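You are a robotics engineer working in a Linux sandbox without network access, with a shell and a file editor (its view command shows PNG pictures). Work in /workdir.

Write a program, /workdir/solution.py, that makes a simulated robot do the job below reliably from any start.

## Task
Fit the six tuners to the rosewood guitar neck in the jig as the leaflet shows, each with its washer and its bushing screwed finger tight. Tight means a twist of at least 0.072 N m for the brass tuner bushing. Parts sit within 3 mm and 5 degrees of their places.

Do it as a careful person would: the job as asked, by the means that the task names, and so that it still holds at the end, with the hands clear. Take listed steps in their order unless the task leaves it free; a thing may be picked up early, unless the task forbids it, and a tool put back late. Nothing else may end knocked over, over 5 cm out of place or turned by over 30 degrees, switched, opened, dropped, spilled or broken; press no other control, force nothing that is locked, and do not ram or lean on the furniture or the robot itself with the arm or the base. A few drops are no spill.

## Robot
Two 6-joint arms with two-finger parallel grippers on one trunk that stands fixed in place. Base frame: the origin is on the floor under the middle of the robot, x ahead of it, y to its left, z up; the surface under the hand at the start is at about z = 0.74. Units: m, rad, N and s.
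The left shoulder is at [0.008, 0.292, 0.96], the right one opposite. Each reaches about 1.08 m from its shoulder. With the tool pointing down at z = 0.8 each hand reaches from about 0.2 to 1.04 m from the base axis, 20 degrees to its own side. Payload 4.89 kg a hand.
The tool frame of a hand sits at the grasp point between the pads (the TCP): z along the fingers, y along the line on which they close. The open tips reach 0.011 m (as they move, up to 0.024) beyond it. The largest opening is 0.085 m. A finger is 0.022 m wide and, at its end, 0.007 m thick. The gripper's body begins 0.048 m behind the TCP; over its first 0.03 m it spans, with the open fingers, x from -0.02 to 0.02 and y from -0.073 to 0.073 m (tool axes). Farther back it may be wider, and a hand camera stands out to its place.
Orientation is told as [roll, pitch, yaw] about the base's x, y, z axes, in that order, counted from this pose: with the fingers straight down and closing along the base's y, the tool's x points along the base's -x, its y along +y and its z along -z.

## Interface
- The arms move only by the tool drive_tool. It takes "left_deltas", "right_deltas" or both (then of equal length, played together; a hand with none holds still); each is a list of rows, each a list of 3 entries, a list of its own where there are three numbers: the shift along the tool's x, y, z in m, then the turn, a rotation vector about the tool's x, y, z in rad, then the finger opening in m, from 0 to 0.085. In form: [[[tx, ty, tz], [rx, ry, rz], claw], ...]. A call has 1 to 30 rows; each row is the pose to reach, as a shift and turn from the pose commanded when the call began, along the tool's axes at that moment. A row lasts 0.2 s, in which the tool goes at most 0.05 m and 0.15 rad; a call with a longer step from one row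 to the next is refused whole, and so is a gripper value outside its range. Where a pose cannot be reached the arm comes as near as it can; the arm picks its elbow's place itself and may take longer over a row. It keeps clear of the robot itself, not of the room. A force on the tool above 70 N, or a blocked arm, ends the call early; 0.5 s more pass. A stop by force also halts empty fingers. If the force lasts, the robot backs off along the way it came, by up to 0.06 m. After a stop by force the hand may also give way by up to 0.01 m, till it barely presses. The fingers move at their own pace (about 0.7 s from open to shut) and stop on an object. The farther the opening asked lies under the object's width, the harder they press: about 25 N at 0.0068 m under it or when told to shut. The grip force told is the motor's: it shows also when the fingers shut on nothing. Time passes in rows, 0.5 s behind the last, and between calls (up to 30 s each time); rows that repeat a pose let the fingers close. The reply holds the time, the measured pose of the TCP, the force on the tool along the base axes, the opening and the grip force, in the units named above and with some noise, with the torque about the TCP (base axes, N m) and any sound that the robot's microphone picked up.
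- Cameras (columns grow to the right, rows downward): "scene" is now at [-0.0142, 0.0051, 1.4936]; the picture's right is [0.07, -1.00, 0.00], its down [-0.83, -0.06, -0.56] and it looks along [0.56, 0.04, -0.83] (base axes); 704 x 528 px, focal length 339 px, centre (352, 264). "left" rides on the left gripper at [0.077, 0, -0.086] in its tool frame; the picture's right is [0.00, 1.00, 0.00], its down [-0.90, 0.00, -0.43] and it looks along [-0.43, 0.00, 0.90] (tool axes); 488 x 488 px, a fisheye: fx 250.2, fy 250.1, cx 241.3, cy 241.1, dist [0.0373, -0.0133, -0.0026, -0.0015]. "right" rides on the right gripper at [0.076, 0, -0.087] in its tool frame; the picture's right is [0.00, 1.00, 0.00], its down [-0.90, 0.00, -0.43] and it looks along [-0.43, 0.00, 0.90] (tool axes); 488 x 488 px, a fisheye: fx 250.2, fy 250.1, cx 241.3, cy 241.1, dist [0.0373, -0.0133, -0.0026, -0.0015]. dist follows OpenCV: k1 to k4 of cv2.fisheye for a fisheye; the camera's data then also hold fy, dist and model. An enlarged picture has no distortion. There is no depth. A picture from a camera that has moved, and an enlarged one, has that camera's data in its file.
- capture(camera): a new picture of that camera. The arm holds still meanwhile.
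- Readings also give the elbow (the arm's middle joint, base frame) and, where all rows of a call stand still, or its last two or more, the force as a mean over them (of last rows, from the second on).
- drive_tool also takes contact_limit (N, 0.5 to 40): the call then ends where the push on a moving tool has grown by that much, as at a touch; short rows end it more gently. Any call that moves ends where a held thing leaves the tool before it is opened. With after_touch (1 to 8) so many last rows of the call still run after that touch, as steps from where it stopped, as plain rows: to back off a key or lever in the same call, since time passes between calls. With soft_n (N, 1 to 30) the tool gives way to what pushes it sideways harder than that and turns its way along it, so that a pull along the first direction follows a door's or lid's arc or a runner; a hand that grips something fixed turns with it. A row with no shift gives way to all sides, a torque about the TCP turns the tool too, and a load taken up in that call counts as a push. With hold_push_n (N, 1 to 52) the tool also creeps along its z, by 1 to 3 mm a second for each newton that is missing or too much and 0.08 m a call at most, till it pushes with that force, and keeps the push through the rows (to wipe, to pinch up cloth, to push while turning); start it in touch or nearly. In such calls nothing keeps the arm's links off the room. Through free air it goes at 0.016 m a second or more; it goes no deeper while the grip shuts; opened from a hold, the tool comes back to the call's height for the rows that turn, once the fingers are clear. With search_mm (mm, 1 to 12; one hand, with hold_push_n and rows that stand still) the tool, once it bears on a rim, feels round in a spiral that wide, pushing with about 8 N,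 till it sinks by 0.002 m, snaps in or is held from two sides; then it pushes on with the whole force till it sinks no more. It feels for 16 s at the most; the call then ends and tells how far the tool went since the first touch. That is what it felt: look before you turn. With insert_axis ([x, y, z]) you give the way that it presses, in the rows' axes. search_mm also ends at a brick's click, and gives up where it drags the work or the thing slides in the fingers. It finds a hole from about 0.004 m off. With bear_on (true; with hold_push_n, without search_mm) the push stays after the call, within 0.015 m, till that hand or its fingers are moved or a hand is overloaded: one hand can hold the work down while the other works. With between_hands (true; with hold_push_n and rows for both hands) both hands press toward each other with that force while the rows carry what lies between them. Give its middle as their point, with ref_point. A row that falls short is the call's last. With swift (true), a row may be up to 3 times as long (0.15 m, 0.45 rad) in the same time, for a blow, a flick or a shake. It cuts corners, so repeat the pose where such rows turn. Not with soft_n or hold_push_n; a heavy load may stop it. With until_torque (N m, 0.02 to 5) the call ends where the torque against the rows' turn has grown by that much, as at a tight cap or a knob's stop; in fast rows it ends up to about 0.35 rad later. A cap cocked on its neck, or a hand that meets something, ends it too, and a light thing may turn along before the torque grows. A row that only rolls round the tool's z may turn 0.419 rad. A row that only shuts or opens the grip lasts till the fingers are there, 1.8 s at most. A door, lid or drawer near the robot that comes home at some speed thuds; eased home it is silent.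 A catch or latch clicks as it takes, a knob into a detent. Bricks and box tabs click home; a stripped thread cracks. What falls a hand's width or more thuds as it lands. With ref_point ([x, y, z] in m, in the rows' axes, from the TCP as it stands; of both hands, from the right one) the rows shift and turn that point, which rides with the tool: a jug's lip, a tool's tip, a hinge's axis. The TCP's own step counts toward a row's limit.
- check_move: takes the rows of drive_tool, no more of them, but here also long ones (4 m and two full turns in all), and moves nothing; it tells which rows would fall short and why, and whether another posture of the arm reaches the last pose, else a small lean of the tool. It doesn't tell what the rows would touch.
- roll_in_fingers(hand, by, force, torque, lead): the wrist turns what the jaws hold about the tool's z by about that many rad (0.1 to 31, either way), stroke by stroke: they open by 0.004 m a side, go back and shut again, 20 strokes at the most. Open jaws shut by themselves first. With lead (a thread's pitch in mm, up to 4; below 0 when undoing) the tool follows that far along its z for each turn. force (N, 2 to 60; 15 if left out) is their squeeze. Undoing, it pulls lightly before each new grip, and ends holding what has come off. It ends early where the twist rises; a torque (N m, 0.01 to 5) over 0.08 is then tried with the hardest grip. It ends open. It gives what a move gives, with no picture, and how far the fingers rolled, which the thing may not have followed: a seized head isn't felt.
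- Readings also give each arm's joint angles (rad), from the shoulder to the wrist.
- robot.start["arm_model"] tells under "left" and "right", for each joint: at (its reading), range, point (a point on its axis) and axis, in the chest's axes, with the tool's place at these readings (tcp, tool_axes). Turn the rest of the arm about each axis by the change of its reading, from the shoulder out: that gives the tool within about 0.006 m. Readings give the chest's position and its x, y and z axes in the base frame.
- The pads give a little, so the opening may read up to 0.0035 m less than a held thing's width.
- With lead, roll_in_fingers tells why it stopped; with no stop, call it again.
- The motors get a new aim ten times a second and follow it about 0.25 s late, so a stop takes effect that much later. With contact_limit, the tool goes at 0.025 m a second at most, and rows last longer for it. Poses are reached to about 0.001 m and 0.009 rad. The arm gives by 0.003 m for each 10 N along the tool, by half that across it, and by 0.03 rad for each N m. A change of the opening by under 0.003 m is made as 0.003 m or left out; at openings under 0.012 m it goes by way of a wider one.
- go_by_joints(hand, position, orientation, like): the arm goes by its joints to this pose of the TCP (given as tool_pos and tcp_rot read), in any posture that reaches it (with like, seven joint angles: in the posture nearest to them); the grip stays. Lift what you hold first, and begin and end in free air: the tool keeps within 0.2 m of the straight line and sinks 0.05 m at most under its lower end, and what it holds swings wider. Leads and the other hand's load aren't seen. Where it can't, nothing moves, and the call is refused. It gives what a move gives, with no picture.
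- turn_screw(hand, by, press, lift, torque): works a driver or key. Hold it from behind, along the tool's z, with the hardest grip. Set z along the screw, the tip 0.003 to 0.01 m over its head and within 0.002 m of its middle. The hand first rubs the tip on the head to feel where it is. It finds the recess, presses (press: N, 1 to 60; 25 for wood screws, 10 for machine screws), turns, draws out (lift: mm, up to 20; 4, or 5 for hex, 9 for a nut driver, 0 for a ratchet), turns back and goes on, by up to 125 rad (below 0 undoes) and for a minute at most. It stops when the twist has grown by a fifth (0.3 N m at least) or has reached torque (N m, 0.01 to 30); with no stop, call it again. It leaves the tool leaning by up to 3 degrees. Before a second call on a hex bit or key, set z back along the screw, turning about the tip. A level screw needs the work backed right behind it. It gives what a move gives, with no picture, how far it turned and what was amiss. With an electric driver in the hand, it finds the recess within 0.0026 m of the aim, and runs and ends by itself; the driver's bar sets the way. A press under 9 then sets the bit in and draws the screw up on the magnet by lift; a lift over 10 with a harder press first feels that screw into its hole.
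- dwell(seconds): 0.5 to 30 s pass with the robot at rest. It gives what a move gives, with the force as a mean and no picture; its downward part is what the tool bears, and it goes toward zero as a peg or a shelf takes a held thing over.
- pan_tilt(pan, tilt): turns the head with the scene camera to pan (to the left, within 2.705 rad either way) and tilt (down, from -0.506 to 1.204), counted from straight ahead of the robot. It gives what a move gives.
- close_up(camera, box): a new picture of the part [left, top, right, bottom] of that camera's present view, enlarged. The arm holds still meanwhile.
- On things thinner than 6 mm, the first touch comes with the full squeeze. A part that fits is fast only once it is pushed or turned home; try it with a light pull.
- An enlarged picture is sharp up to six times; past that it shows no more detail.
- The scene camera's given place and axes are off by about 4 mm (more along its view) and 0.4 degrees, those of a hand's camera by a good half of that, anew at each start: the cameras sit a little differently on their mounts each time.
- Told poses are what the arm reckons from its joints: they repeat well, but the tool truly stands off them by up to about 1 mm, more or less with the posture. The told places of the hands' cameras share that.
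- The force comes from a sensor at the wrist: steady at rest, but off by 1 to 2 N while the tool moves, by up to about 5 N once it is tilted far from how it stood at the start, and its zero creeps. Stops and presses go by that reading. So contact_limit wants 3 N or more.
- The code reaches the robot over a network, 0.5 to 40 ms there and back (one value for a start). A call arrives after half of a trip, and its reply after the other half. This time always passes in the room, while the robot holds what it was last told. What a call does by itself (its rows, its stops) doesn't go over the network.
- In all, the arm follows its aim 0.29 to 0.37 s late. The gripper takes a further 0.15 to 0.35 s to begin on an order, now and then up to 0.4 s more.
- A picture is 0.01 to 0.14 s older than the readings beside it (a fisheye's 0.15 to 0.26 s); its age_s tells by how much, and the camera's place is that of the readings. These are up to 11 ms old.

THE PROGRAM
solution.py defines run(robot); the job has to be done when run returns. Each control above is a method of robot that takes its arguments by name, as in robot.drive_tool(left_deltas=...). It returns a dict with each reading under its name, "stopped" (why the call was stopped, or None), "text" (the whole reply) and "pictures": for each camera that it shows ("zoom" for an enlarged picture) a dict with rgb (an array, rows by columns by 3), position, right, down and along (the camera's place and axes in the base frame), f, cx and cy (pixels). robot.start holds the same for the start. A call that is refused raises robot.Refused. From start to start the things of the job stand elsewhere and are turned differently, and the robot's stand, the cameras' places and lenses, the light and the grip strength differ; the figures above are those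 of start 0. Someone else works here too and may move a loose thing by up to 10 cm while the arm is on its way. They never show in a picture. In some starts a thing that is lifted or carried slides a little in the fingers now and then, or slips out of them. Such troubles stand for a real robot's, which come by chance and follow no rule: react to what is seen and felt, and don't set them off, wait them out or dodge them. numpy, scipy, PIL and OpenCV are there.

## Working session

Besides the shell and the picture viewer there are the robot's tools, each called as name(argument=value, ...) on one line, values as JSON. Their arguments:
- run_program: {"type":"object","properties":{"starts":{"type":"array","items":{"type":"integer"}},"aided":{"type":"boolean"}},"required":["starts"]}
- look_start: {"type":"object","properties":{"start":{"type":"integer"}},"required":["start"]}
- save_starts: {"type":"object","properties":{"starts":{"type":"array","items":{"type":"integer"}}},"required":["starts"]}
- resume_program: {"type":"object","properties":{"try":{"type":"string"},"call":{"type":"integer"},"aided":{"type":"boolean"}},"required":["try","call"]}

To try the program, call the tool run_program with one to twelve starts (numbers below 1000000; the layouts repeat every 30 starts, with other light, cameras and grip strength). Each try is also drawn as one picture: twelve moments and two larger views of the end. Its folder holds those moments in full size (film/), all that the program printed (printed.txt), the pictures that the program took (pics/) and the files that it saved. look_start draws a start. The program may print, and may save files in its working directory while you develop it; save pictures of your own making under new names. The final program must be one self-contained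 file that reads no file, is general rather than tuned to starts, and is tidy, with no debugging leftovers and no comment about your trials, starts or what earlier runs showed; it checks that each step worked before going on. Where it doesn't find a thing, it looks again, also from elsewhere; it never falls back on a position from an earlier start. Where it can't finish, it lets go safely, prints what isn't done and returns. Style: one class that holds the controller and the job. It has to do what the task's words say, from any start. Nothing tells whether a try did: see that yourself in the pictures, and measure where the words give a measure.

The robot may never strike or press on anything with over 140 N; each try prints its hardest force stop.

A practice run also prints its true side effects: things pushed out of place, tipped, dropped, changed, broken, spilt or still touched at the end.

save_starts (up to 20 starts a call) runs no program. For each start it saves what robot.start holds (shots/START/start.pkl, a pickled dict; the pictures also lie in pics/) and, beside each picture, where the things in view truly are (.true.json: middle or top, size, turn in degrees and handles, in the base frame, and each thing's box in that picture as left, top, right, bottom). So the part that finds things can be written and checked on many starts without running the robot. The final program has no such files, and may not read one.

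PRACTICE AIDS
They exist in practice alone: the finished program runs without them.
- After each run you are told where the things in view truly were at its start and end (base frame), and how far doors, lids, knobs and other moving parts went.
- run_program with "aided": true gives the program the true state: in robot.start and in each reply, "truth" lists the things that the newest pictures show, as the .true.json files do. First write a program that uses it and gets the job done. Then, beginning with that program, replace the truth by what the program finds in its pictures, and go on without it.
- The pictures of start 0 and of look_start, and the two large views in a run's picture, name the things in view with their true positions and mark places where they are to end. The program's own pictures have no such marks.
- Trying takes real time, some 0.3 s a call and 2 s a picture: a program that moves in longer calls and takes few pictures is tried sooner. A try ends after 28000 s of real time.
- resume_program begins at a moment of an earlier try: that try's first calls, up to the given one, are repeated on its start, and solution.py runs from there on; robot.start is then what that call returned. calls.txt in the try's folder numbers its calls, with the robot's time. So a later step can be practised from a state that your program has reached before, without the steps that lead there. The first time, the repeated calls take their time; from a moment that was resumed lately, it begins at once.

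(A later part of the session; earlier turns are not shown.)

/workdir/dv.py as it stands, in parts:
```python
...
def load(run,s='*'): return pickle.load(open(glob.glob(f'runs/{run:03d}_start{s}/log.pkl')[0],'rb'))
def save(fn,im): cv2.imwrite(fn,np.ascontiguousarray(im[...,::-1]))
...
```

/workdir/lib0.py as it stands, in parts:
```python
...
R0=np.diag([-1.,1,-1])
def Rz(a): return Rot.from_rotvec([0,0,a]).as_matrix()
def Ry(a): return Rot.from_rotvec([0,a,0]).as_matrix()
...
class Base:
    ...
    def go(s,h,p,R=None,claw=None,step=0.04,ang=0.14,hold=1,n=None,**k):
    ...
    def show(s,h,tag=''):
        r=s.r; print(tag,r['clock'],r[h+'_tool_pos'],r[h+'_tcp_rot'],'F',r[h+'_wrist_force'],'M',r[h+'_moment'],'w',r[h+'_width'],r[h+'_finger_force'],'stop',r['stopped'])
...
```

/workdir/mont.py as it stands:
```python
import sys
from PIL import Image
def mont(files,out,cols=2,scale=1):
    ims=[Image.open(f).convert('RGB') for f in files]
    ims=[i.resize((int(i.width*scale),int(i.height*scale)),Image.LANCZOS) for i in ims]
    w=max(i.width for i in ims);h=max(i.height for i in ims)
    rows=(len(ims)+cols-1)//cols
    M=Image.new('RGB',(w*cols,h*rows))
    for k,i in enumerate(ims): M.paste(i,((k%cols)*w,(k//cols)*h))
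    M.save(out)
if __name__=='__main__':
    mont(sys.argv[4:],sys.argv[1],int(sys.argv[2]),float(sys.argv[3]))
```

View /workdir/v/a.png

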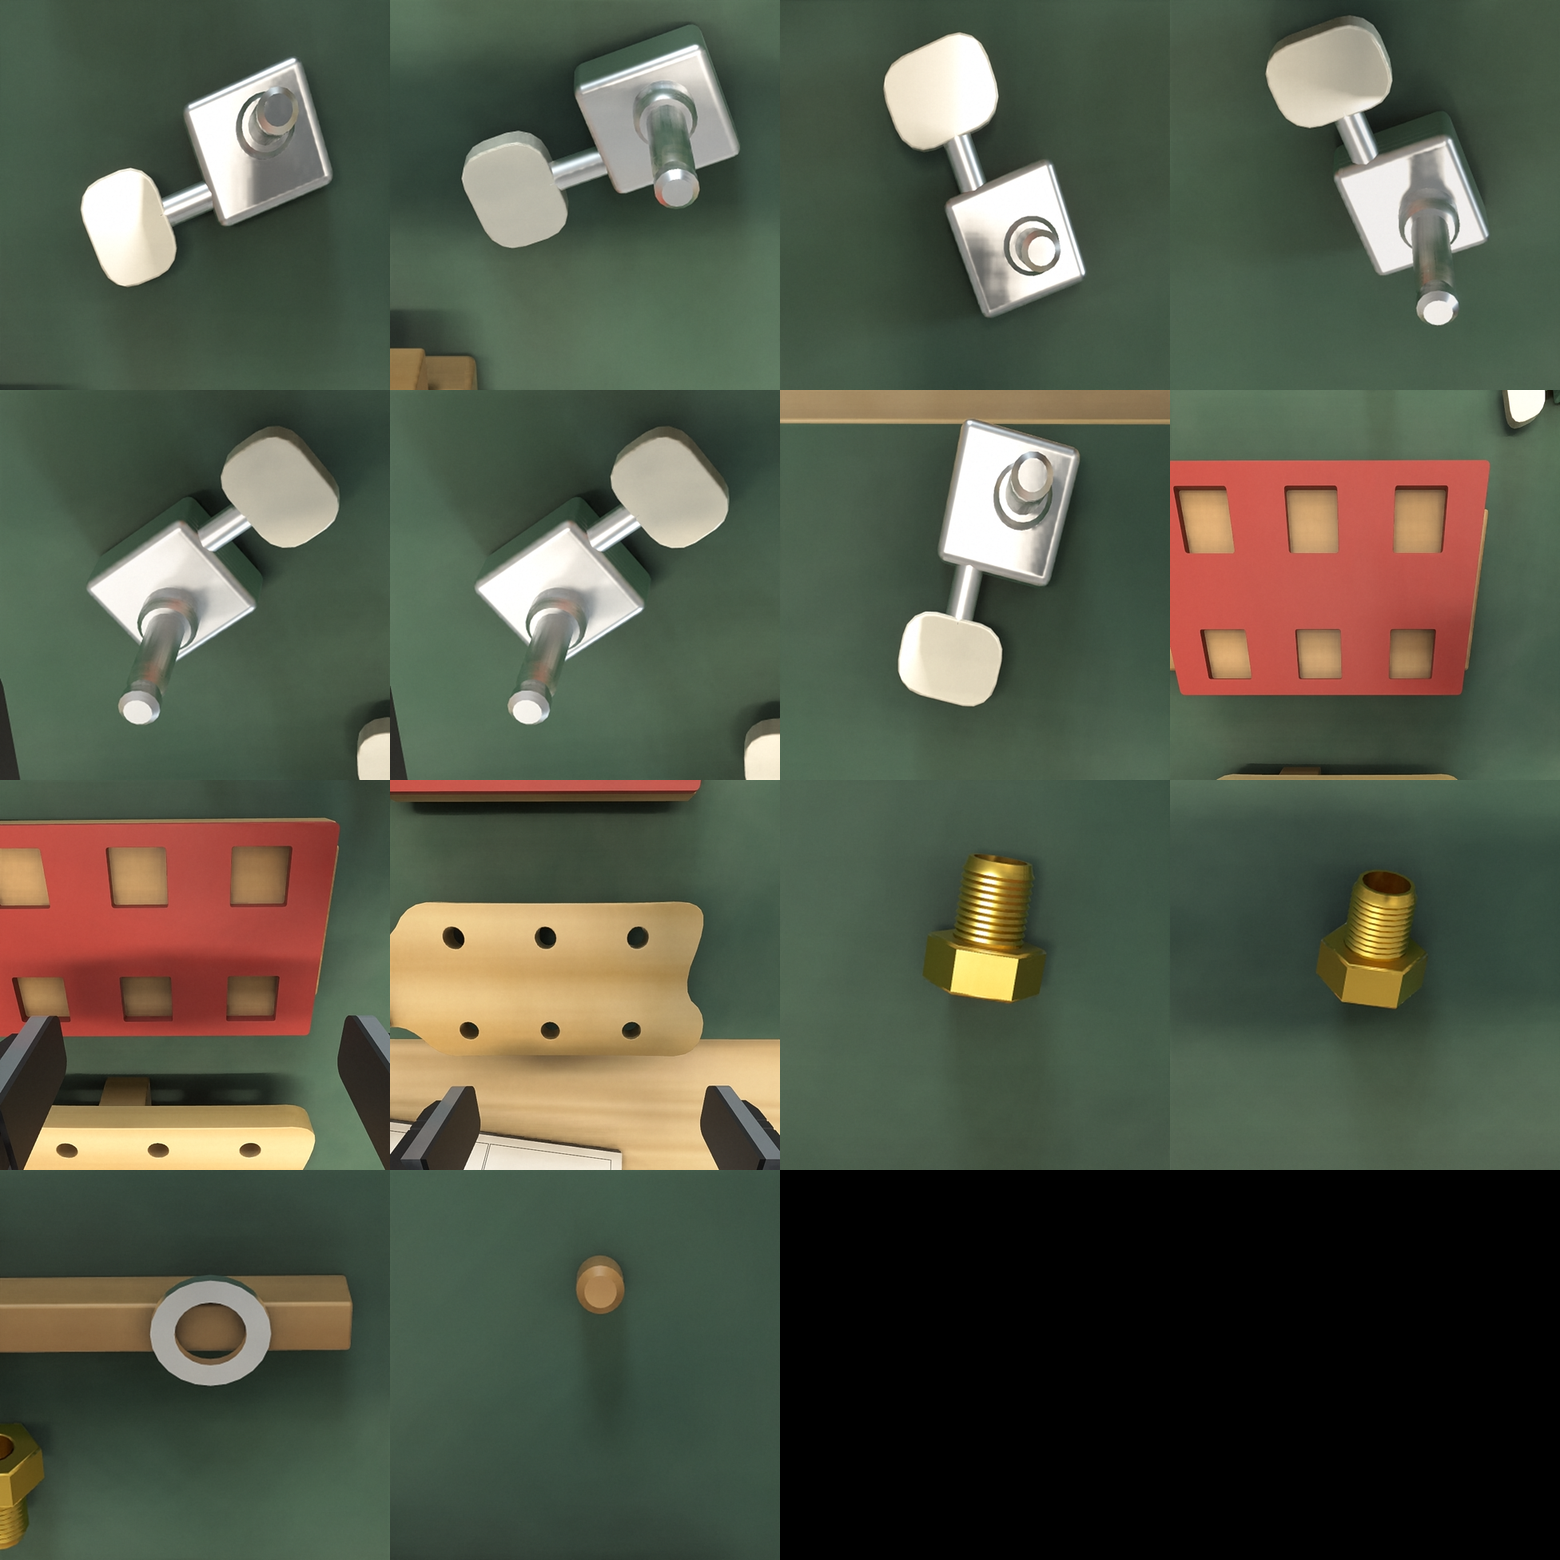

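View /workdir/v/b.png

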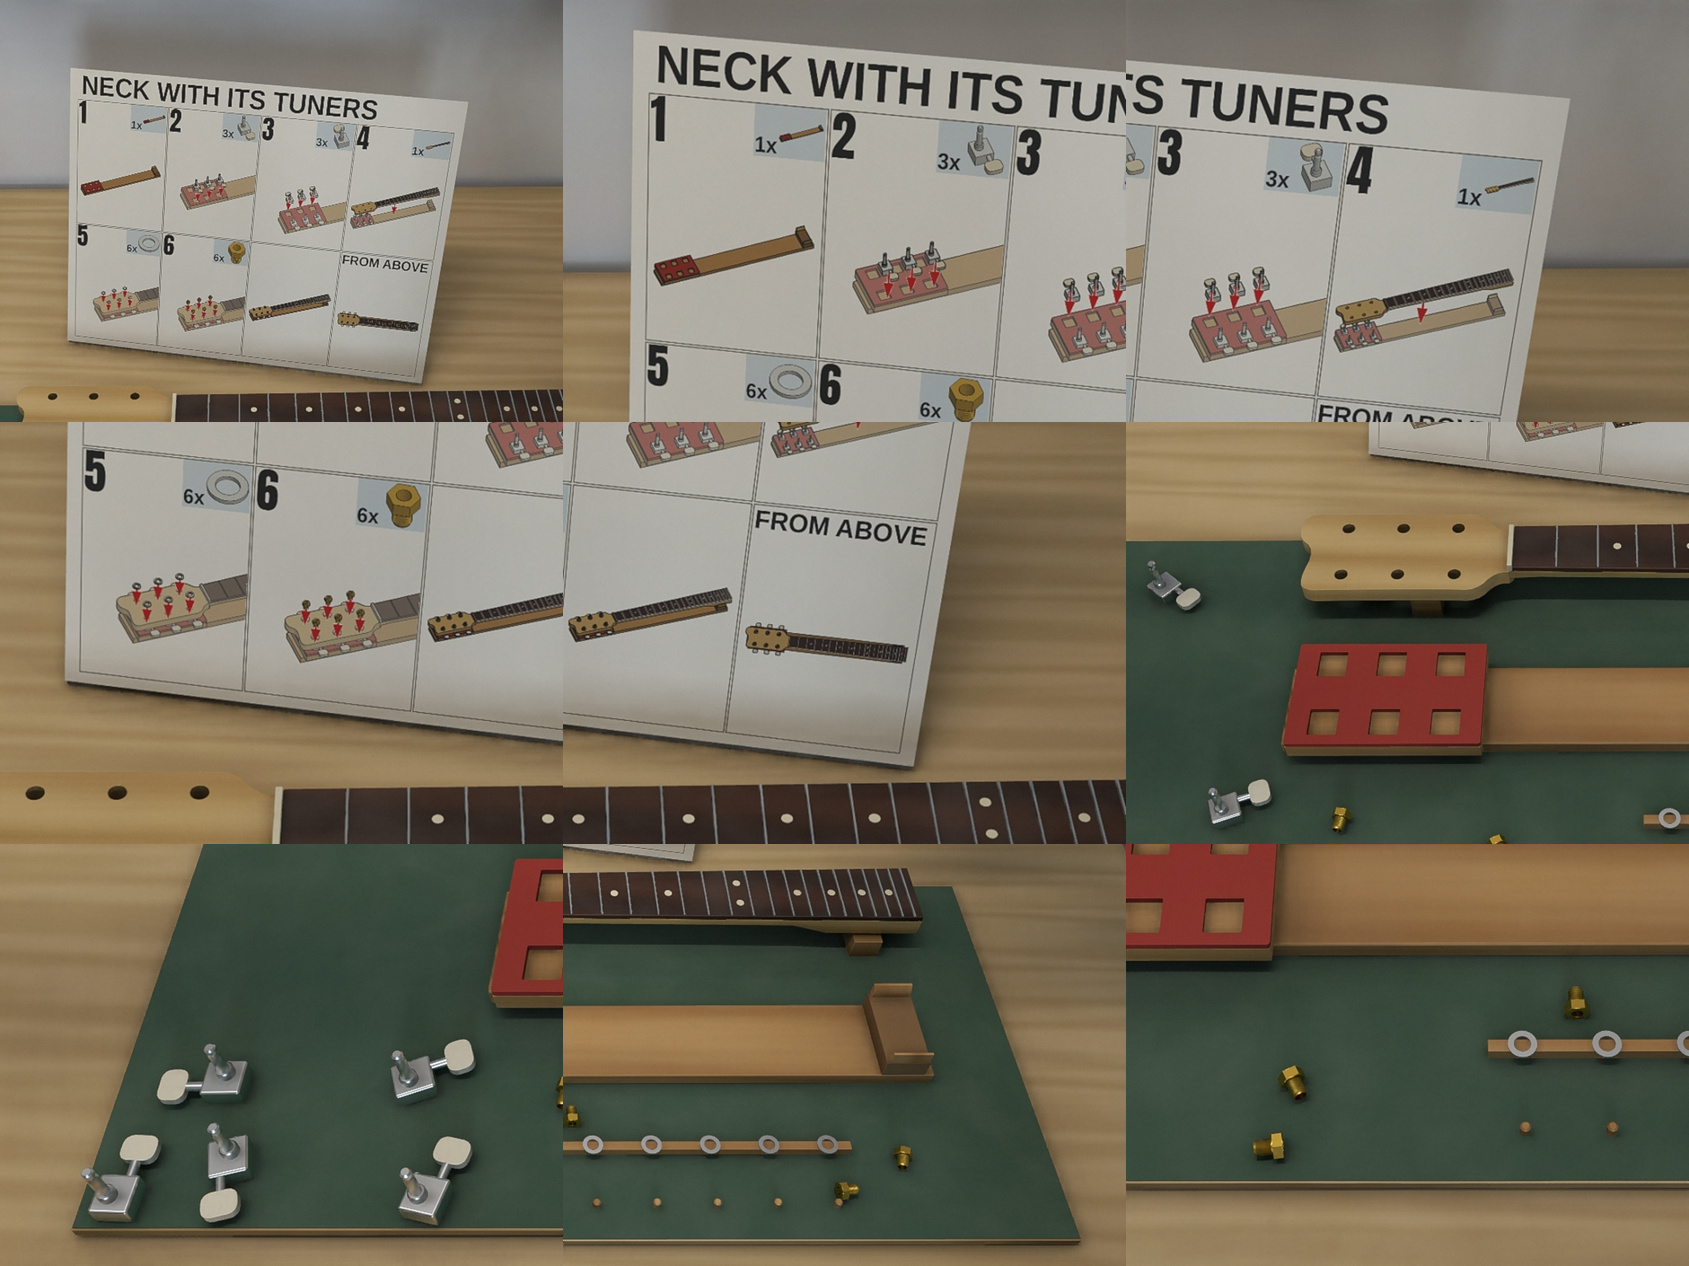

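```bash
cd /workdir && cut -c1-170 runs/005_start0/printed.txt | head -70; echo; cut -c1-200 runs/006_start0/printed.txt | head -60
```

```text
 2.1 cmd [0.5   0.175 0.86 ] err [-0.2  0.3 -0.6] [-2.  0.  0.] [0.237, 0.241, 0.0, 2.093, 2.335, 1.569, 0.237] [-0.4, -0.3, 0.6] 0.0851 None
same 3.0 cmd [0.5   0.175 0.86 ] err [-0.2  0.  -0.2] [0. 0. 0.] [0.239, 0.241, 0.0, 2.091, 2.334, 1.571, 0.239] [-0.1, -0.5, 0.3] 0.0851 None
same 3.8 cmd [0.5   0.175 0.86 ] err [-0.2  0.  -0.2] [0. 0. 0.] [0.239, 0.241, 0.0, 2.091, 2.334, 1.571, 0.239] [-0.1, -0.3, 0.3] 0.0851 None
same 4.7 cmd [0.5   0.175 0.86 ] err [-0.1  0.  -0.2] [0. 0. 0.] [0.239, 0.241, 0.0, 2.091, 2.334, 1.571, 0.239] [-0.2, -0.5, 0.7] 0.0851 None
ax0 5.6 cmd [0.5003 0.175  0.86  ] err [ 0.6  0.1 -0.1] [0. 0. 0.] [0.237, 0.243, 0.0, 2.089, 2.334, 1.571, 0.237] [-0.2, 0.1, 0.9] 0.0851 None
ax0 6.4 cmd [0.5006 0.175  0.86  ] err [ 0.2  0.1 -0.1] [0. 0. 0.] [0.237, 0.243, 0.0, 2.089, 2.334, 1.571, 0.237] [0.0, -0.2, 0.5] 0.0851 None
ax0 7.3 cmd [0.5009 0.175  0.86  ] err [-0.1  0.1 -0.1] [0. 0. 0.] [0.237, 0.243, 0.0, 2.089, 2.334, 1.571, 0.237] [-0.2, -0.4, 0.3] 0.0851 None
ax0 8.2 cmd [0.5012 0.175  0.86  ] err [ 0.7  0.1 -0.2] [0. 0. 0.] [0.237, 0.244, 0.0, 2.087, 2.332, 1.571, 0.237] [0.0, 0.5, 0.4] 0.0851 None
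ax0 9.0 cmd [0.5015 0.175  0.86  ] err [ 0.4  0.1 -0.2] [0. 0. 0.] [0.237, 0.244, 0.0, 2.087, 2.332, 1.571, 0.237] [0.1, 0.1, 0.5] 0.0851 None
ax0 9.9 cmd [0.502 0.175 0.86 ] err [-0.1  0.1 -0.2] [0. 0. 0.] [0.237, 0.244, 0.0, 2.087, 2.332, 1.571, 0.237] [0.1, 0.0, 0.3] 0.0851 None
ax0 10.8 cmd [0.503 0.175 0.86 ] err [-0.1  0.4 -0.1] [0. 0. 0.] [0.237, 0.246, 0.0, 2.084, 2.332, 1.571, 0.236] [-0.5, 0.0, 0.3] 0.0851 None
ax0 11.6 cmd [0.5025 0.175  0.86  ] err [ 0.4  0.4 -0.1] [0. 0. 0.] [0.237, 0.246, 0.0, 2.084, 2.332, 1.571, 0.236] [-0.4, -0.2, 0.0] 0.0851 None
ax0 12.5 cmd [0.502 0.175 0.86 ] err [ 0.9  0.4 -0.1] [0. 0. 0.] [0.237, 0.246, 0.0, 2.084, 2.332, 1.571, 0.236] [-0.1, 0.3, 0.2] 0.0851 None
ax0 13.4 cmd [0.5015 0.175  0.86  ] err [ 0.1  0.1 -0.1] [0. 0. 0.] [0.237, 0.244, 0.0, 2.087, 2.332, 1.571, 0.237] [-0.3, -0.6, 0.3] 0.0851 None
ax0 14.2 cmd [0.501 0.175 0.86 ] err [ 0.7  0.1 -0.2] [0. 0. 0.] [0.237, 0.244, 0.0, 2.087, 2.332, 1.571, 0.237] [0.1, -0.5, 0.1] 0.0851 None
ax0 15.1 cmd [0.5005 0.175  0.86  ] err [0.3 0.2 0.1] [0. 0. 0.] [0.237, 0.243, 0.0, 2.089, 2.334, 1.571, 0.237] [-0.4, -0.2, 0.3] 0.0851 None
ax0 16.0 cmd [0.5   0.175 0.86 ] err [0.9 0.2 0. ] [0. 0. 0.] [0.237, 0.243, 0.0, 2.089, 2.334, 1.571, 0.237] [-0.4, -0.4, 0.6] 0.0851 None
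ax1 16.8 cmd [0.5    0.1753 0.86  ] err [ 0.9 -0.1  0. ] [0. 0. 0.] [0.237, 0.243, 0.0, 2.089, 2.334, 1.571, 0.237] [-0.5, -0.1, 0.6] 0.0851 None
ax1 17.7 cmd [0.5    0.1756 0.86  ] err [ 0.9 -0.4  0.1] [0. 0. 0.] [0.237, 0.243, 0.0, 2.089, 2.334, 1.571, 0.237] [-0.5, 0.2, 0.2] 0.0851 None
ax1 18.6 cmd [0.5    0.1759 0.86  ] err [0.9 0.2 0. ] [0. 0. 0.] [0.236, 0.243, 0.0, 2.091, 2.334, 1.571, 0.236] [-0.2, 0.1, 0.6] 0.0851 None
ax1 19.4 cmd [0.5    0.1762 0.86  ] err [ 0.9 -0.1  0. ] [0. 0. 0.] [0.236, 0.243, 0.0, 2.091, 2.334, 1.571, 0.236] [-0.1, 0.3, 0.3] 0.0851 None
ax1 20.3 cmd [0.5    0.1765 0.86  ] err [ 0.9 -0.4  0. ] [0. 0. 0.] [0.236, 0.243, 0.0, 2.091, 2.334, 1.571, 0.236] [-0.1, 0.0, 0.2] 0.0851 None
ax1 21.2 cmd [0.5   0.177 0.86 ] err [0.6 0.2 0. ] [0. 0. 0.] [0.234, 0.241, 0.0, 2.093, 2.334, 1.571, 0.234] [-0.5, -0.1, 0.3] 0.0851 None
ax1 22.0 cmd [0.5   0.178 0.86 ] err [ 0.6  0.1 -0.2] [0. 0. 0.] [0.232, 0.239, 0.0, 2.094, 2.334, 1.571, 0.232] [-0.1, 0.1, 0.4] 0.0851 None
ax1 22.9 cmd [0.5    0.1775 0.86  ] err [ 0.6  0.6 -0.2] [0. 0. 0.] [0.232, 0.239, 0.0, 2.094, 2.334, 1.571, 0.232] [-0.1, 0.0, 0.5] 0.0851 None
ax1 23.8 cmd [0.5   0.177 0.86 ] err [ 0.8  0.1 -0.1] [0. 0. 0.] [0.234, 0.241, 0.0, 2.093, 2.334, 1.571, 0.234] [0.4, -0.6, 0.8] 0.0851 None
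ax1 24.6 cmd [0.5    0.1765 0.86  ] err [ 0.8  0.6 -0.1] [0. 0. 0.] [0.234, 0.241, 0.0, 2.093, 2.334, 1.571, 0.234] [0.1, -0.2, 0.5] 0.0851 None
ax1 25.5 cmd [0.5   0.176 0.86 ] err [0.9 0.1 0. ] [0. 0. 0.] [0.236, 0.243, 0.0, 2.091, 2.334, 1.571, 0.236] [-0.1, -0.1, 0.3] 0.0851 None
ax1 26.4 cmd [0.5    0.1755 0.86  ] err [0.9 0.6 0. ] [0. 0. 0.] [0.236, 0.243, 0.0, 2.091, 2.334, 1.571, 0.236] [-0.1, -0.1, 0.2] 0.0851 None
ax1 27.2 cmd [0.5   0.175 0.86 ] err [-0.3  0.1  0. ] [0. 0. 0.] [0.239, 0.241, 0.0, 2.091, 2.334, 1.571, 0.239] [0.0, -0.4, 0.4] 0.0851 None
ax2 28.1 cmd [0.5    0.175  0.8603] err [-0.3  0.1 -0.3] [0. 0. 0.] [0.239, 0.241, 0.0, 2.091, 2.334, 1.571, 0.239] [0.3, -0.1, 0.6] 0.0851 None
ax2 29.0 cmd [0.5    0.175  0.8606] err [-0.3  0.1 -0.6] [0. 0. 0.] [0.239, 0.241, 0.0, 2.091, 2.334, 1.571, 0.239] [0.2, -0.3, 0.3] 0.0851 None
ax2 29.8 cmd [0.5    0.175  0.8609] err [-0.2  0.1  0.1] [0. 0. 0.] [0.239, 0.239, 0.0, 2.091, 2.33, 1.571, 0.239] [0.2, -0.5, 0.3] 0.0851 None
ax2 30.7 cmd [0.5    0.175  0.8612] err [-0.2  0.1 -0.2] [0. 0. 0.] [0.239, 0.239, 0.0, 2.091, 2.33, 1.571, 0.239] [0.1, -0.3, 0.6] 0.0851 None
ax2 31.6 cmd [0.5    0.175  0.8615] err [-0.2  0.1 -0.5] [0. 0. 0.] [0.239, 0.239, 0.0, 2.091, 2.33, 1.571, 0.239] [-0.1, -0.3, 0.5] 0.0851 None
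ax2 32.4 cmd [0.5   0.175 0.862] err [-0.3  0.   0. ] [0. 0. 0.] [0.239, 0.237, 0.0, 2.089, 2.328, 1.571, 0.239] [-0.1, -0.4, 0.4] 0.0851 None
ax2 33.3 cmd [0.5   0.175 0.863] err [-0.2  0.1  0.1] [0. 0. 0.] [0.239, 0.236, 0.0, 2.089, 2.325, 1.571, 0.239] [0.1, -0.4, -0.1] 0.0851 None
ax2 34.2 cmd [0.5    0.175  0.8625] err [ 0.   0.1 -0.4] [0. 0. 0.] [0.239, 0.237, 0.0, 2.089, 2.327, 1.571, 0.239] [0.3, -0.8, 0.2] 0.0851 None
ax2 35.0 cmd [0.5   0.175 0.862] err [0.  0.1 0.1] [0. 0. 0.] [0.239, 0.237, 0.0, 2.089, 2.327, 1.571, 0.239] [0.2, -0.4, 0.0] 0.0851 None
ax2 35.9 cmd [0.5    0.175  0.8615] err [-0.1  0.  -0.4] [0. 0. 0.] [0.239, 0.239, 0.0, 2.091, 2.33, 1.571, 0.239] [0.2, -0.6, 0.4] 0.0851 None
ax2 36.8 cmd [0.5   0.175 0.861] err [-0.1  0.   0.1] [0. 0. 0.] [0.239, 0.239, 0.0, 2.091, 2.33, 1.571, 0.239] [0.2, -0.6, 0.3] 0.0851 None
ax2 37.6 cmd [0.5    0.175  0.8605] err [-0.2 -0.1 -0.3] [0. 0. 0.] [0.239, 0.241, 0.0, 2.091, 2.334, 1.571, 0.239] [0.4, -0.1, 0.7] 0.0851 None
ax2 38.5 cmd [0.5   0.175 0.86 ] err [-0.2 -0.1  0.2] [0. 0. 0.] [0.239, 0.241, 0.0, 2.091, 2.334, 1.571, 0.239] [0.5, -0.5, 0.5] 0.0851 None
z 40.0 cmd [0.5   0.175 0.85 ] err [-0.4  0.1  0.2] [0. 0. 0.] [0.239, 0.26, 0.0, 2.101, 2.361, 1.571, 0.239] [-0.1, 0.2, -0.2] 0.0851 None
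z 41.4 cmd [0.5   0.175 0.84 ] err [ 0.2 -0.1 -0.2] [0. 0. 0.] [0.239, 0.281, 0.0, 2.108, 2.389, 1.571, 0.239] [-0.4, -0.4, 0.4] 0.0851 None
z 42.9 cmd [0.5   0.175 0.83 ] err [ 0.4 -0.2  0.1] [0. 0. 0.] [0.239, 0.302, 0.0, 2.115, 2.417, 1.571, 0.239] [-0.3, -0.3, 0.5] 0.0851 None
z 44.4 cmd [0.5   0.175 0.84 ] err [ 0.3  0.1 -0.3] [0. 0. 0.] [0.239, 0.281, 0.0, 2.108, 2.391, 1.571, 0.239] [0.1, -0.7, 0.6] 0.0851 None
z 45.8 cmd [0.5   0.175 0.85 ] err [ 0.1 -0.1  0. ] [0. 0. 0.] [0.239, 0.262, 0.0, 2.1, 2.361, 1.571, 0.239] [0.0, -0.1, 0.0] 0.0851 None
z 47.3 cmd [0.5   0.175 0.86 ] err [ 0.5 -0.3 -0.1] [0. 0. 0.] [0.239, 0.243, 0.0, 2.091, 2.334, 1.571, 0.239] [-0.3, -1.1, 0.0] 0.0851 None
x 48.8 cmd [0.52  0.175 0.86 ] err [ 0.1  0.1 -0.1] [0. 0. 0.] [0.229, 0.278, 0.0, 2.042, 2.32, 1.571, 0.229] [-0.5, -0.4, 0.2] 0.0851 None
x 50.2 cmd [0.5   0.175 0.86 ] err [ 0.7 -0.3  0.2] [ 0. -2.  0.] [0.239, 0.243, 0.0, 2.089, 2.334, 1.571, 0.239] [-0.2, -0.3, -0.2] 0.0851 None
x 51.7 cmd [0.48  0.175 0.86 ] err [ 0.3  0.4 -0.1] [ 0. -2.  0.] [0.248, 0.206, 0.0, 2.14, 2.347, 1.571, 0.248] [-0.2, -0.6, 0.5] 0.0851 None
x 53.1 cmd [0.5   0.175 0.86 ] err [ 0.5 -0.3 -0.2] [0. 0. 0.] [0.239, 0.244, 0.0, 2.089, 2.332, 1.571, 0.239] [-0.6, -1.1, 0.3] 0.0851 None
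x 54.6 cmd [0.52  0.175 0.86 ] err [ 0.1  0.  -0.4] [0. 0. 0.] [0.229, 0.278, 0.0, 2.042, 2.32, 1.571, 0.229] [-0.1, 0.1, 0.3] 0.0851 None
x 56.1 cmd [0.5   0.175 0.86 ] err [ 0.3  0.  -0.3] [ 0. -2.  0.] [0.239, 0.243, 0.0, 2.091, 2.335, 1.571, 0.239] [0.5, -0.2, 0.4] 0.0851 None
rx 57.0 cmd [0.5   0.175 0.86 ] err [ 0.3  0.  -0.4] [-2.  0.  0.] [0.239, 0.243, 0.0, 2.091, 2.334, 1.571, 0.239] [0.7, -0.4, 0.2] 0.0851 None
rx 57.8 cmd [0.5   0.175 0.86 ] err [ 0.3  0.  -0.4] [-4.  0.  0.] [0.239, 0.243, 0.0, 2.091, 2.334, 1.571, 0.239] [0.6, -0.4, 0.4] 0.0851 None
rx 58.7 cmd [0.5   0.175 0.86 ] err [ 0.4  0.  -0.4] [3. 0. 0.] [0.243, 0.244, 0.0, 2.087, 2.33, 1.58, 0.243] [0.7, -0.4, 0.6] 0.0851 None
rx 59.5 cmd [0.5   0.175 0.86 ] err [ 0.3 -0.1 -0.4] [1. 0. 0.] [0.243, 0.244, 0.0, 2.087, 2.33, 1.58, 0.243] [0.3, -0.3, 0.5] 0.0851 None
rx 60.4 cmd [0.5   0.175 0.86 ] err [ 0.3 -0.1 -0.4] [-1.  0.  0.] [0.243, 0.244, 0.0, 2.087, 2.33, 1.58, 0.243] [0.8, -0.6, 0.5] 0.0851 None
rx 61.3 cmd [0.5   0.175 0.86 ] err [ 0.3 -0.2 -0.4] [2. 0. 0.] [0.248, 0.248, 0.0, 2.082, 2.325, 1.587, 0.248] [0.1, -0.1, 0.1] 0.0851 None
rx 62.1 cmd [0.5   0.175 0.86 ] err [ 0.3 -0.1 -0.4] [-1.  0.  0.] [0.243, 0.244, 0.0, 2.087, 2.33, 1.58, 0.243] [0.3, -0.5, 0.1] 0.0851 None
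rx 63.0 cmd [0.5   0.175 0.86 ] err [ 0.3 -0.1 -0.3] [4. 0. 0.] [0.243, 0.244, 0.0, 2.087, 2.33, 1.58, 0.243] [0.1, -0.7, 0.1] 0.0851 None
rx 63.9 cmd [0.5   0.175 0.86 ] err [ 0.3 -0.1 -0.3] [0. 0. 0.] [0.239, 0.243, 0.0, 2.091, 2.334, 1.571, 0.239] [-0.1, -1.2, 0.5] 0.0851 None
ry 64.8 cmd [0.5   0.175 0.86 ] err [ 0.3  0.  -0.3] [ 0. -2.  0.] [0.239, 0.243, 0.0, 2.091, 2.334, 1.571, 0.239] [0.2, -0.5, 0.2] 0.0851 None
ry 65.6 cmd [0.5   0.175 0.86 ] err [ 0.3  0.  -0.3] [ 0. -4.  0.] [0.239, 0.243, 0.0, 2.091, 2.334, 1.571, 0.239] [-0.1, -0.6, 0.5] 0.0851 None
ry 66.5 cmd [0.5   0.175 0.86 ] err [ 0.5 -0.1 -0.3] [0. 3. 0.] [0.237, 0.246, 0.0, 2.084, 2.321, 1.567, 0.237] [-0.1, -0.5, 0.3] 0.0851 None
ry 67.3 cmd [0.5   0.175 0.86 ] err [ 0.4  0.  -0.3] [0. 1. 0.] [0.237, 0.246, 0.0, 2.084, 2.321, 1.567, 0.237] [-0.1, -0.7, 0.1] 0.0851 None
ry 68.2 cmd [0.5   0.175 0.86 ] err [ 0.4  0.  -0.3] [ 0. -1.  0.] [0.237, 0.244, 0.0, 2.084, 2.321, 1.567, 0.237] [0.1, -0.2, 0.2] 0.0851 None
ry 69.1 cmd [0.5   0.175 0.86 ] err [ 0.5  0.  -0.3] [-2.  3.  0.] [0.236, 0.248, 0.0, 2.079, 2.311, 1.566, 0.236] [0.0, -0.2, 0.0] 0.0851 None

w 57.9 [0.4706, 0.3195, 0.7998] [0.0, -0.003, -0.003] F [-0.8, -0.6, 0.4] M [0.09, -0.1, 0.0] w 0.0851 0.1 stop None
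touch 65.0 [0.4706, 0.3194, 0.7599] [0.0, -0.002, -0.003] F [0.1, 0.1, 0.8] M [0.01, 0.0, 0.03] w 0.0851 0.0 stop stopped in row 4 (left hand): the force on the tool changed by as much as was asked; t
dwell 66.0 [0.4706, 0.3194, 0.7599] [0.0, -0.003, -0.002] F [-0.5, -0.2, 0.4] M [0.06, -0.08, 0.02] w 0.0851 0.1 stop None
up 67.3 [0.4701, 0.3205, 0.8001] [0.0, 0.003, 0.005] F [-0.4, 0.0, 0.0] M [0.0, -0.07, 0.01] w 0.0851 0.1 stop None
w 69.8 [0.4701, 0.3204, 0.8002] [0.0, 0.003, 0.005] F [-0.5, -0.4, 0.0] M [0.05, -0.06, 0.01] w 0.0605 0.0 stop None
touch 74.6 [0.4697, 0.3204, 0.7678] [0.0, 0.003, 0.005] F [0.0, -0.5, 1.5] M [0.07, -0.01, -0.01] w 0.0605 0.4 stop stopped in row 16 (left hand): the force on the tool changed by as much as was asked
dwell 75.6 [0.4697, 0.3204, 0.7678] [0.0, 0.003, 0.005] F [-0.3, -0.7, 0.7] M [0.08, -0.04, -0.01] w 0.0605 0.1 stop None
up 76.7 [0.4699, 0.3201, 0.8004] [0.0, -0.002, -0.002] F [-0.2, -0.9, 0.2] M [0.14, -0.05, 0.0] w 0.0605 0.1 stop None
w 79.2 [0.4698, 0.3201, 0.8004] [0.0, -0.002, -0.002] F [-0.3, -0.5, 0.3] M [0.08, -0.05, 0.0] w 0.0403 0.1 stop None
touch 83.3 [0.4703, 0.3201, 0.7714] [0.0, -0.002, -0.002] F [0.8, -0.6, 1.1] M [0.11, 0.09, 0.01] w 0.0403 0.0 stop stopped in row 13 (left hand): the force on the tool changed by as much as was asked
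dwell 84.3 [0.4703, 0.3201, 0.7714] [0.0, -0.002, -0.002] F [0.6, -0.5, 0.8] M [0.09, 0.08, 0.01] w 0.0403 0.1 stop None
up 85.4 [0.4699, 0.3199, 0.7997] [0.0, -0.002, -0.002] F [-0.1, -0.4, 0.1] M [0.07, 0.0, 0.0] w 0.0403 0.0 stop None
w 87.9 [0.4698, 0.3199, 0.7998] [0.0, -0.002, -0.002] F [-0.1, -0.1, 0.1] M [0.03, 0.0, 0.0] w 0.0305 0.0 stop None
touch 91.9 [0.4701, 0.3198, 0.7725] [0.0, -0.002, -0.002] F [0.4, 0.0, 1.6] M [0.01, 0.05, 0.01] w 0.0305 0.1 stop stopped in row 12 (left hand): the force on the tool changed by as much as was asked;
dwell 92.9 [0.47, 0.3198, 0.7725] [0.0, -0.002, -0.002] F [0.5, -0.2, 1.3] M [0.04, 0.09, 0.01] w 0.0305 0.0 stop None
up 94.0 [0.4695, 0.3197, 0.8001] [0.0, 0.004, -0.002] F [0.4, -0.2, 0.7] M [0.03, 0.08, 0.0] w 0.0305 0.0 stop None
w 96.4 [0.4695, 0.3196, 0.8] [0.0, 0.004, -0.002] F [0.4, -0.1, 0.5] M [0.01, 0.08, -0.01] w 0.0204 0.1 stop None
touch 100.3 [0.4697, 0.3196, 0.7733] [0.0, 0.004, -0.002] F [-0.2, -0.1, 0.8] M [0.0, -0.05, 0.02] w 0.0204 0.0 stop stopped in row 12 (left hand): the force on the tool changed by as much as was aske
dwell 101.3 [0.4697, 0.3196, 0.7733] [0.0, 0.004, -0.002] F [-0.2, 0.0, 0.4] M [-0.01, -0.01, 0.02] w 0.0204 0.0 stop None
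up 102.4 [0.4699, 0.3208, 0.7997] [0.0, 0.0, 0.007] F [0.0, -0.8, 0.5] M [0.13, 0.01, 0.0] w 0.0204 0.2 stop None
w 104.9 [0.4699, 0.3207, 0.7997] [0.0, 0.0, 0.007] F [-0.1, -0.5, 0.6] M [0.08, 0.0, 0.0] w 0.0123 0.0 stop None
touch 108.7 [0.47, 0.3206, 0.7735] [0.0, 0.0, 0.007] F [0.3, -0.3, 1.0] M [0.06, 0.01, 0.0] w 0.0123 0.0 stop stopped in row 11 (left hand): the force on the tool changed by as much as was asked; the 
dwell 109.7 [0.47, 0.3206, 0.7735] [0.0, 0.0, 0.007] F [-0.1, -1.0, 1.1] M [0.15, -0.03, 0.0] w 0.0123 0.0 stop None
up 110.8 [0.4701, 0.3197, 0.7995] [0.0, 0.0, -0.002] F [-0.2, -0.6, 0.1] M [0.11, -0.01, 0.0] w 0.0123 0.0 stop None
w 113.2 [0.4701, 0.3197, 0.7996] [0.0, 0.0, -0.002] F [-0.2, -0.5, 0.4] M [0.08, -0.02, -0.01] w 0.0 17.8 stop None
touch 117.1 [0.4706, 0.3197, 0.7731] [0.0, 0.0, -0.002] F [0.1, -0.9, 0.2] M [0.14, 0.01, 0.01] w 0.0 15.5 stop stopped in row 11 (left hand): the force on the tool changed by as much as was asked; th
clock: 117.1
left_tool_pos: [0.4706, 0.3197, 0.7731]
left_tcp_rot: [0.0, 0.0, -0.002]
left_wrist_force: [0.1, -0.9, 0.2]
left_moment: [0.14, 0.01, 0.01]
left_width: 0.0
left_finger_force: 15.5
left_joint angles: [-0.084, 0.3, 0.0, 2.379, 2.679, 1.571, -0.086]
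left_elbow: [0.1862, 0.424, 1.3662]
right_tool_pos: [0.6402, -0.3984, 0.9953]
right_tcp_rot: [0.0, 0.0, 0.002]
right_wrist_force: [0.0, -0.4, 0.2]
right_moment: [0.07, -0.01, 0.0]
right_width: 0.0851
right_finger_force: 0.0
right_joint angles: [-0.195, 0.232, 0.0, 1.695, 1.925, 1.571, -0.197]
right_elbow: [0.157, -0.432, 1.374]
left joints allow a turn about the tool's z of: [2.967, -3.142]
chest position: [0.0, -0.0001, 0.96]
chest axes: [[1.0, 0.0, 0.0], [0.0, 1.0, 0.0], [0.0, 0.0, 1.0]]
head pan, tilt: [0.072, 0.974]
stopped in row 11 (left hand): the force on the tool changed by as much as was asked; the commanded pose now lies on the row's line, as far along as the tool got
dwell 118.1 [0.4705, 0.3197, 0.7731] [0.0, 0.0, -0.002] F [0.1, -0.5, 0.5] M [0.11, 0.03, 0.02] w 0.0 18.0 stop None
up 119.2 [0.4693, 0.3203, 0.7999] [0.0, 0.0, -0.002] F [-0.3, -0.2, -0.3] M [0.03, -0.02, 0.01] w 0.0 17.4 stop None
```

```bash
cd /workdir && df -h . | tail -1 && cat > t.py <<'E'
import json,glob,pickle,numpy as np
from scipy.spatial.transform import Rotation as Rot
for s in range(30):
    th={}
    for f in glob.glob(f'shots/{s}/pics/*.true.json'):
        for t in json.load(open(f))['things']: th[(t['name'],tuple(t['centre']))]=t
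    th=list(th.values()); N=[t for t in th if 'neck' in t['name']][0]['centre']
    T=[t for t in th if 'side' in t['name']]; B=[t for t in th if 'bush' in t['name']]
    r=sorted(round(np.hypot(t['centre'][0]-.06,t['centre'][1]-.42),3) for t in T)
    d=pickle.load(open(f'shots/{s}/start.pkl','rb')); o=''
    for h in('left','right'):
        R=Rot.from_euler('xyz',d[h+'_tcp_rot']).as_matrix()@np.diag([-1,1,-1.]); p=d['pictures'][h]
        o+=f" {np.round(R.T@(p['position']-d[h+'_tool_pos'])*1000,1)} f{p['f']:.0f}"
    print(s,N[:2],len(T),float(r[0]),len(B),o,np.round(d['left_tool_pos'],2),np.round(d['right_tool_pos'],2))
E
python3 t.py; python3 -c "
from PIL import Image
a=Image.open('/workdir/start0/pics/000_scene.png'); a.crop((280,20,400,170)).resize((600,750),Image.LANCZOS).save('/workdir/v/a.png')"; python3 mont.py v/b.png 2 1 v/a.png runs/006_start0/film/*6*.png; ls runs/006_start0/film
```

```text
/dev/vda        252G  1.7G   80G   2% /
0 [0.614, -0.071] 6 0.288 3  [ 77.   -0.4 -86.4] f250 [ 75.3  -0.6 -87.7] f250 [0.56 0.07 1.08] [ 0.64 -0.4   1.  ]
1 [0.514, -0.071] 6 0.175 3  [ 74.6   0.6 -87.4] f250 [ 76.    0.6 -88.5] f250 [ 0.47 -0.02  1.1 ] [ 0.51 -0.39  1.  ]
2 [0.814, -0.021] 6 0.485 3  [ 75.4  -1.  -87.2] f250 [ 75.2   0.1 -87.8] f250 [0.68 0.25 1.04] [ 0.62 -0.25  1.08]
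3 [0.564, -0.021] 6 0.23 3  [ 75.   -0.5 -87.4] f250 [ 75.4   0.6 -87.9] f250 [0.55 0.08 1.05] [ 0.48 -0.37  0.99]
4 [0.514, -0.071] 6 0.183 3  [ 75.1  -1.  -87.4] f250 [ 75.2   0.2 -87.9] f250 [0.56 0.02 1.03] [ 0.41 -0.38  1.08]
5 [0.514, -0.021] 6 0.242 3  [ 75.   -0.9 -87.2] f250 [ 75.3   0.5 -88.1] f250 [0.54 0.16 1.03] [ 0.68 -0.35  1.  ]
6 [0.714, -0.021] 6 0.393 3  [ 76.6  -0.7 -87.3] f250 [ 75.5  -0.7 -87.7] f250 [0.64 0.2  1.02] [ 0.68 -0.35  1.05]
7 [0.614, -0.021] 6 0.304 3  [ 75.7   0.9 -87.5] f250 [ 76.1   0.2 -87.7] f250 [0.6  0.09 1.  ] [ 0.59 -0.37  1.04]
8 [0.514, -0.021] 6 0.19 3  [ 75.   -0.4 -87.5] f250 [ 75.    0.5 -87.8] f250 [0.55 0.11 1.1 ] [ 0.57 -0.42  1.1 ]
9 [0.514, -0.071] 6 0.233 3  [ 75.9   1.  -87.7] f250 [ 76.2   0.3 -88.4] f250 [ 0.56 -0.01  1.07] [ 0.52 -0.5   1.07]
10 [0.564, -0.071] 6 0.253 3  [ 76.   -0.1 -87.1] f250 [ 75.6  -0.6 -87.7] f250 [ 0.56 -0.02  1.06] [ 0.56 -0.42  1.08]
11 [0.514, -0.021] 6 0.189 3  [ 76.5   0.3 -86.9] f250 [ 75.3  -0.4 -86.5] f250 [0.47 0.03 1.1 ] [ 0.42 -0.37  1.1 ]
12 [0.614, -0.021] 6 0.299 3  [ 75.   -0.7 -87.4] f250 [ 75.1   0.5 -88.1] f250 [0.65 0.27 1.07] [ 0.61 -0.34  1.02]
13 [0.564, -0.021] 6 0.247 3  [ 75.2   0.1 -87.1] f250 [ 75.5   0.4 -87.9] f250 [0.56 0.08 1.02] [ 0.48 -0.37  1.1 ]
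14 [0.514, -0.021] 6 0.229 3  [ 76.4   1.  -87.2] f250 [ 76.3   0.1 -88.4] f250 [0.55 0.13 1.08] [ 0.41 -0.38  1.03]
15 [0.564, -0.071] 6 0.262 3  [ 75.1   0.4 -87.4] f250 [ 75.6   0.2 -87.8] f250 [0.56 0.03 1.04] [ 0.47 -0.42  1.04]
16 [0.514, -0.021] 6 0.202 3  [ 76.   -0.7 -87.2] f250 [ 75.2  -0.2 -88. ] f250 [0.56 0.05 1.04] [ 0.55 -0.38  1.04]
17 [0.614, -0.021] 6 0.302 3  [ 75.    0.2 -86.9] f250 [ 76.    0.5 -88.1] f250 [0.62 0.15 1.06] [ 0.53 -0.34  1.06]
18 [0.514, -0.021] 6 0.193 3  [ 76.5  -0.7 -87.2] f250 [ 75.4  -0.5 -87.6] f250 [0.56 0.06 1.02] [ 0.54 -0.44  1.04]
19 [0.514, -0.121] 6 0.223 3  [ 76.6   0.2 -87.4] f250 [ 75.6  -0.2 -88.3] f250 [ 0.47 -0.03  1.1 ] [ 0.38 -0.48  0.99]
20 [0.514, -0.021] 6 0.208 3  [ 75.2  -0.9 -87.4] f250 [ 75.3  -0.1 -88.3] f250 [0.67 0.22 1.05] [ 0.53 -0.34  1.01]
21 [0.914, -0.021] 6 0.64 3  [ 76.5   0.6 -87.3] f250 [ 76.5  -0.3 -88.2] f250 [0.59 0.25 1.06] [ 0.52 -0.21  1.05]
22 [0.514, -0.071] 6 0.2 3  [ 75.5  -0.6 -87.2] f250 [ 75.   -0.1 -87.6] f250 [0.56 0.02 1.06] [ 0.38 -0.41  1.04]
23 [0.614, -0.021] 6 0.281 3  [ 75.   -0.5 -87.3] f250 [ 75.3   0.2 -88.2] f250 [0.6  0.13 1.02] [ 0.6  -0.29  1.09]
24 [0.514, -0.071] 6 0.197 3  [ 74.7   0.  -87.1] f250 [ 75.9   0.5 -87.9] f250 [0.56 0.02 1.03] [ 0.4  -0.39  1.01]
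25 [0.564, -0.021] 6 0.25 3  [ 76.1   0.8 -87.1] f250 [ 76.2   0.3 -88. ] f250 [0.53 0.18 1.07] [ 0.52 -0.4   1.01]
26 [0.514, -0.071] 6 0.221 3  [ 75.8  -0.4 -87.2] f250 [ 75.2   0.  -87.9] f250 [0.55 0.12 1.02] [ 0.53 -0.42  1.08]
27 [0.714, -0.021] 6 0.379 3  [ 75.2  -0.6 -87.3] f250 [ 75.1   0.2 -88.4] f250 [0.57 0.21 1.07] [ 0.67 -0.29  1.01]
28 [0.514, -0.071] 6 0.195 3  [ 75.6   0.9 -87.1] f250 [ 75.9   0.3 -88. ] f250 [0.56 0.   1.07] [ 0.42 -0.37  1.02]
29 [0.614, -0.121] 6 0.328 3  [ 76.5   0.5 -87.4] f250 [ 76.   -0.6 -88.1] f250 [ 0.56 -0.04  1.02] [ 0.45 -0.39  1.01]
00_0s.png
01_12s.png
02_18s.png
03_30s.png
04_42s.png
05_55s.png
06_64s.png
07_76s.png
08_89s.png
09_102s.png
10_109s.png
11_119s.png
```

```bash
cd /workdir && cat > e.py <<'E'
def run(robot):
    b=Base(robot)
    b.go('left',[0.40,0.40,0.90],claw=0.02)
    def chk(p,yaw,pitch,full=False):
        p0,Rc=b.cmd['left']; Q=Rz(yaw)@Ry(pitch)@R0
        r=robot.check_move(left_deltas=[[list(Rc.T@(np.array(p)-p0)),list(Rot.from_matrix(Rc.T@Q).as_rotvec()),0.02]])
        if full: print({k:v for k,v in r.items()})
        else: print(p,round(yaw,2),pitch,r['text'][:230].replace('\n',' '))
    chk([0.3,0.4,0.78],0,0,True); chk([0.234,0.4,0.78],0,0,True)
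    for p in([0.234,0.4,0.78],[0.215,0.42,0.78]):
      for yaw in(0,0.75,1.5):
        for pitch in(0.3,0.55): chk(p,yaw,pitch)
    chk([0.234,0.4,0.86],0,0);chk([0.234,0.4,0.9],0.75,0);chk([0.26,0.4,0.9],0,0)
    for deg in(-35,-42,-48,-54):
        R=Rz(-np.pi/2)@Ry(np.radians(deg))@R0
        b.go('left',[0.50,0.275,0.85],R); b.go('left',[0.50,0.275,0.80],R)
        b.go('left',[0.50,0.275,0.76],R,contact_limit=3); b.show('left',deg); 
        if deg==-42: robot.capture(camera='left'); robot.close_up(camera='scene',box=[180,140,320,290])
        b.go('left',[0.50,0.275,0.85],R)
E
cat lib0.py e.py > solution.py; python3 -c "
import json
for t in json.load(open('/workdir/shots/2/pics/000_scene.true.json'))['things']:
    if 'wash' not in t['name']: print(t['name'],t['centre'])"
```

```text
rosewood guitar neck [0.814, -0.021, 0.783]
bass side tuner [0.533, 0.289, 0.768]
bass side tuner [0.545, 0.434, 0.768]
bass side tuner [0.609, 0.319, 0.768]
treble side tuner [0.674, 0.443, 0.768]
treble side tuner [0.83, 0.33, 0.768]
treble side tuner [0.828, 0.429, 0.768]
brass tuner bushing [0.611, 0.266, 0.755]
brass tuner bushing [0.522, 0.137, 0.755]
brass tuner bushing [0.53, 0.048, 0.755]
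```

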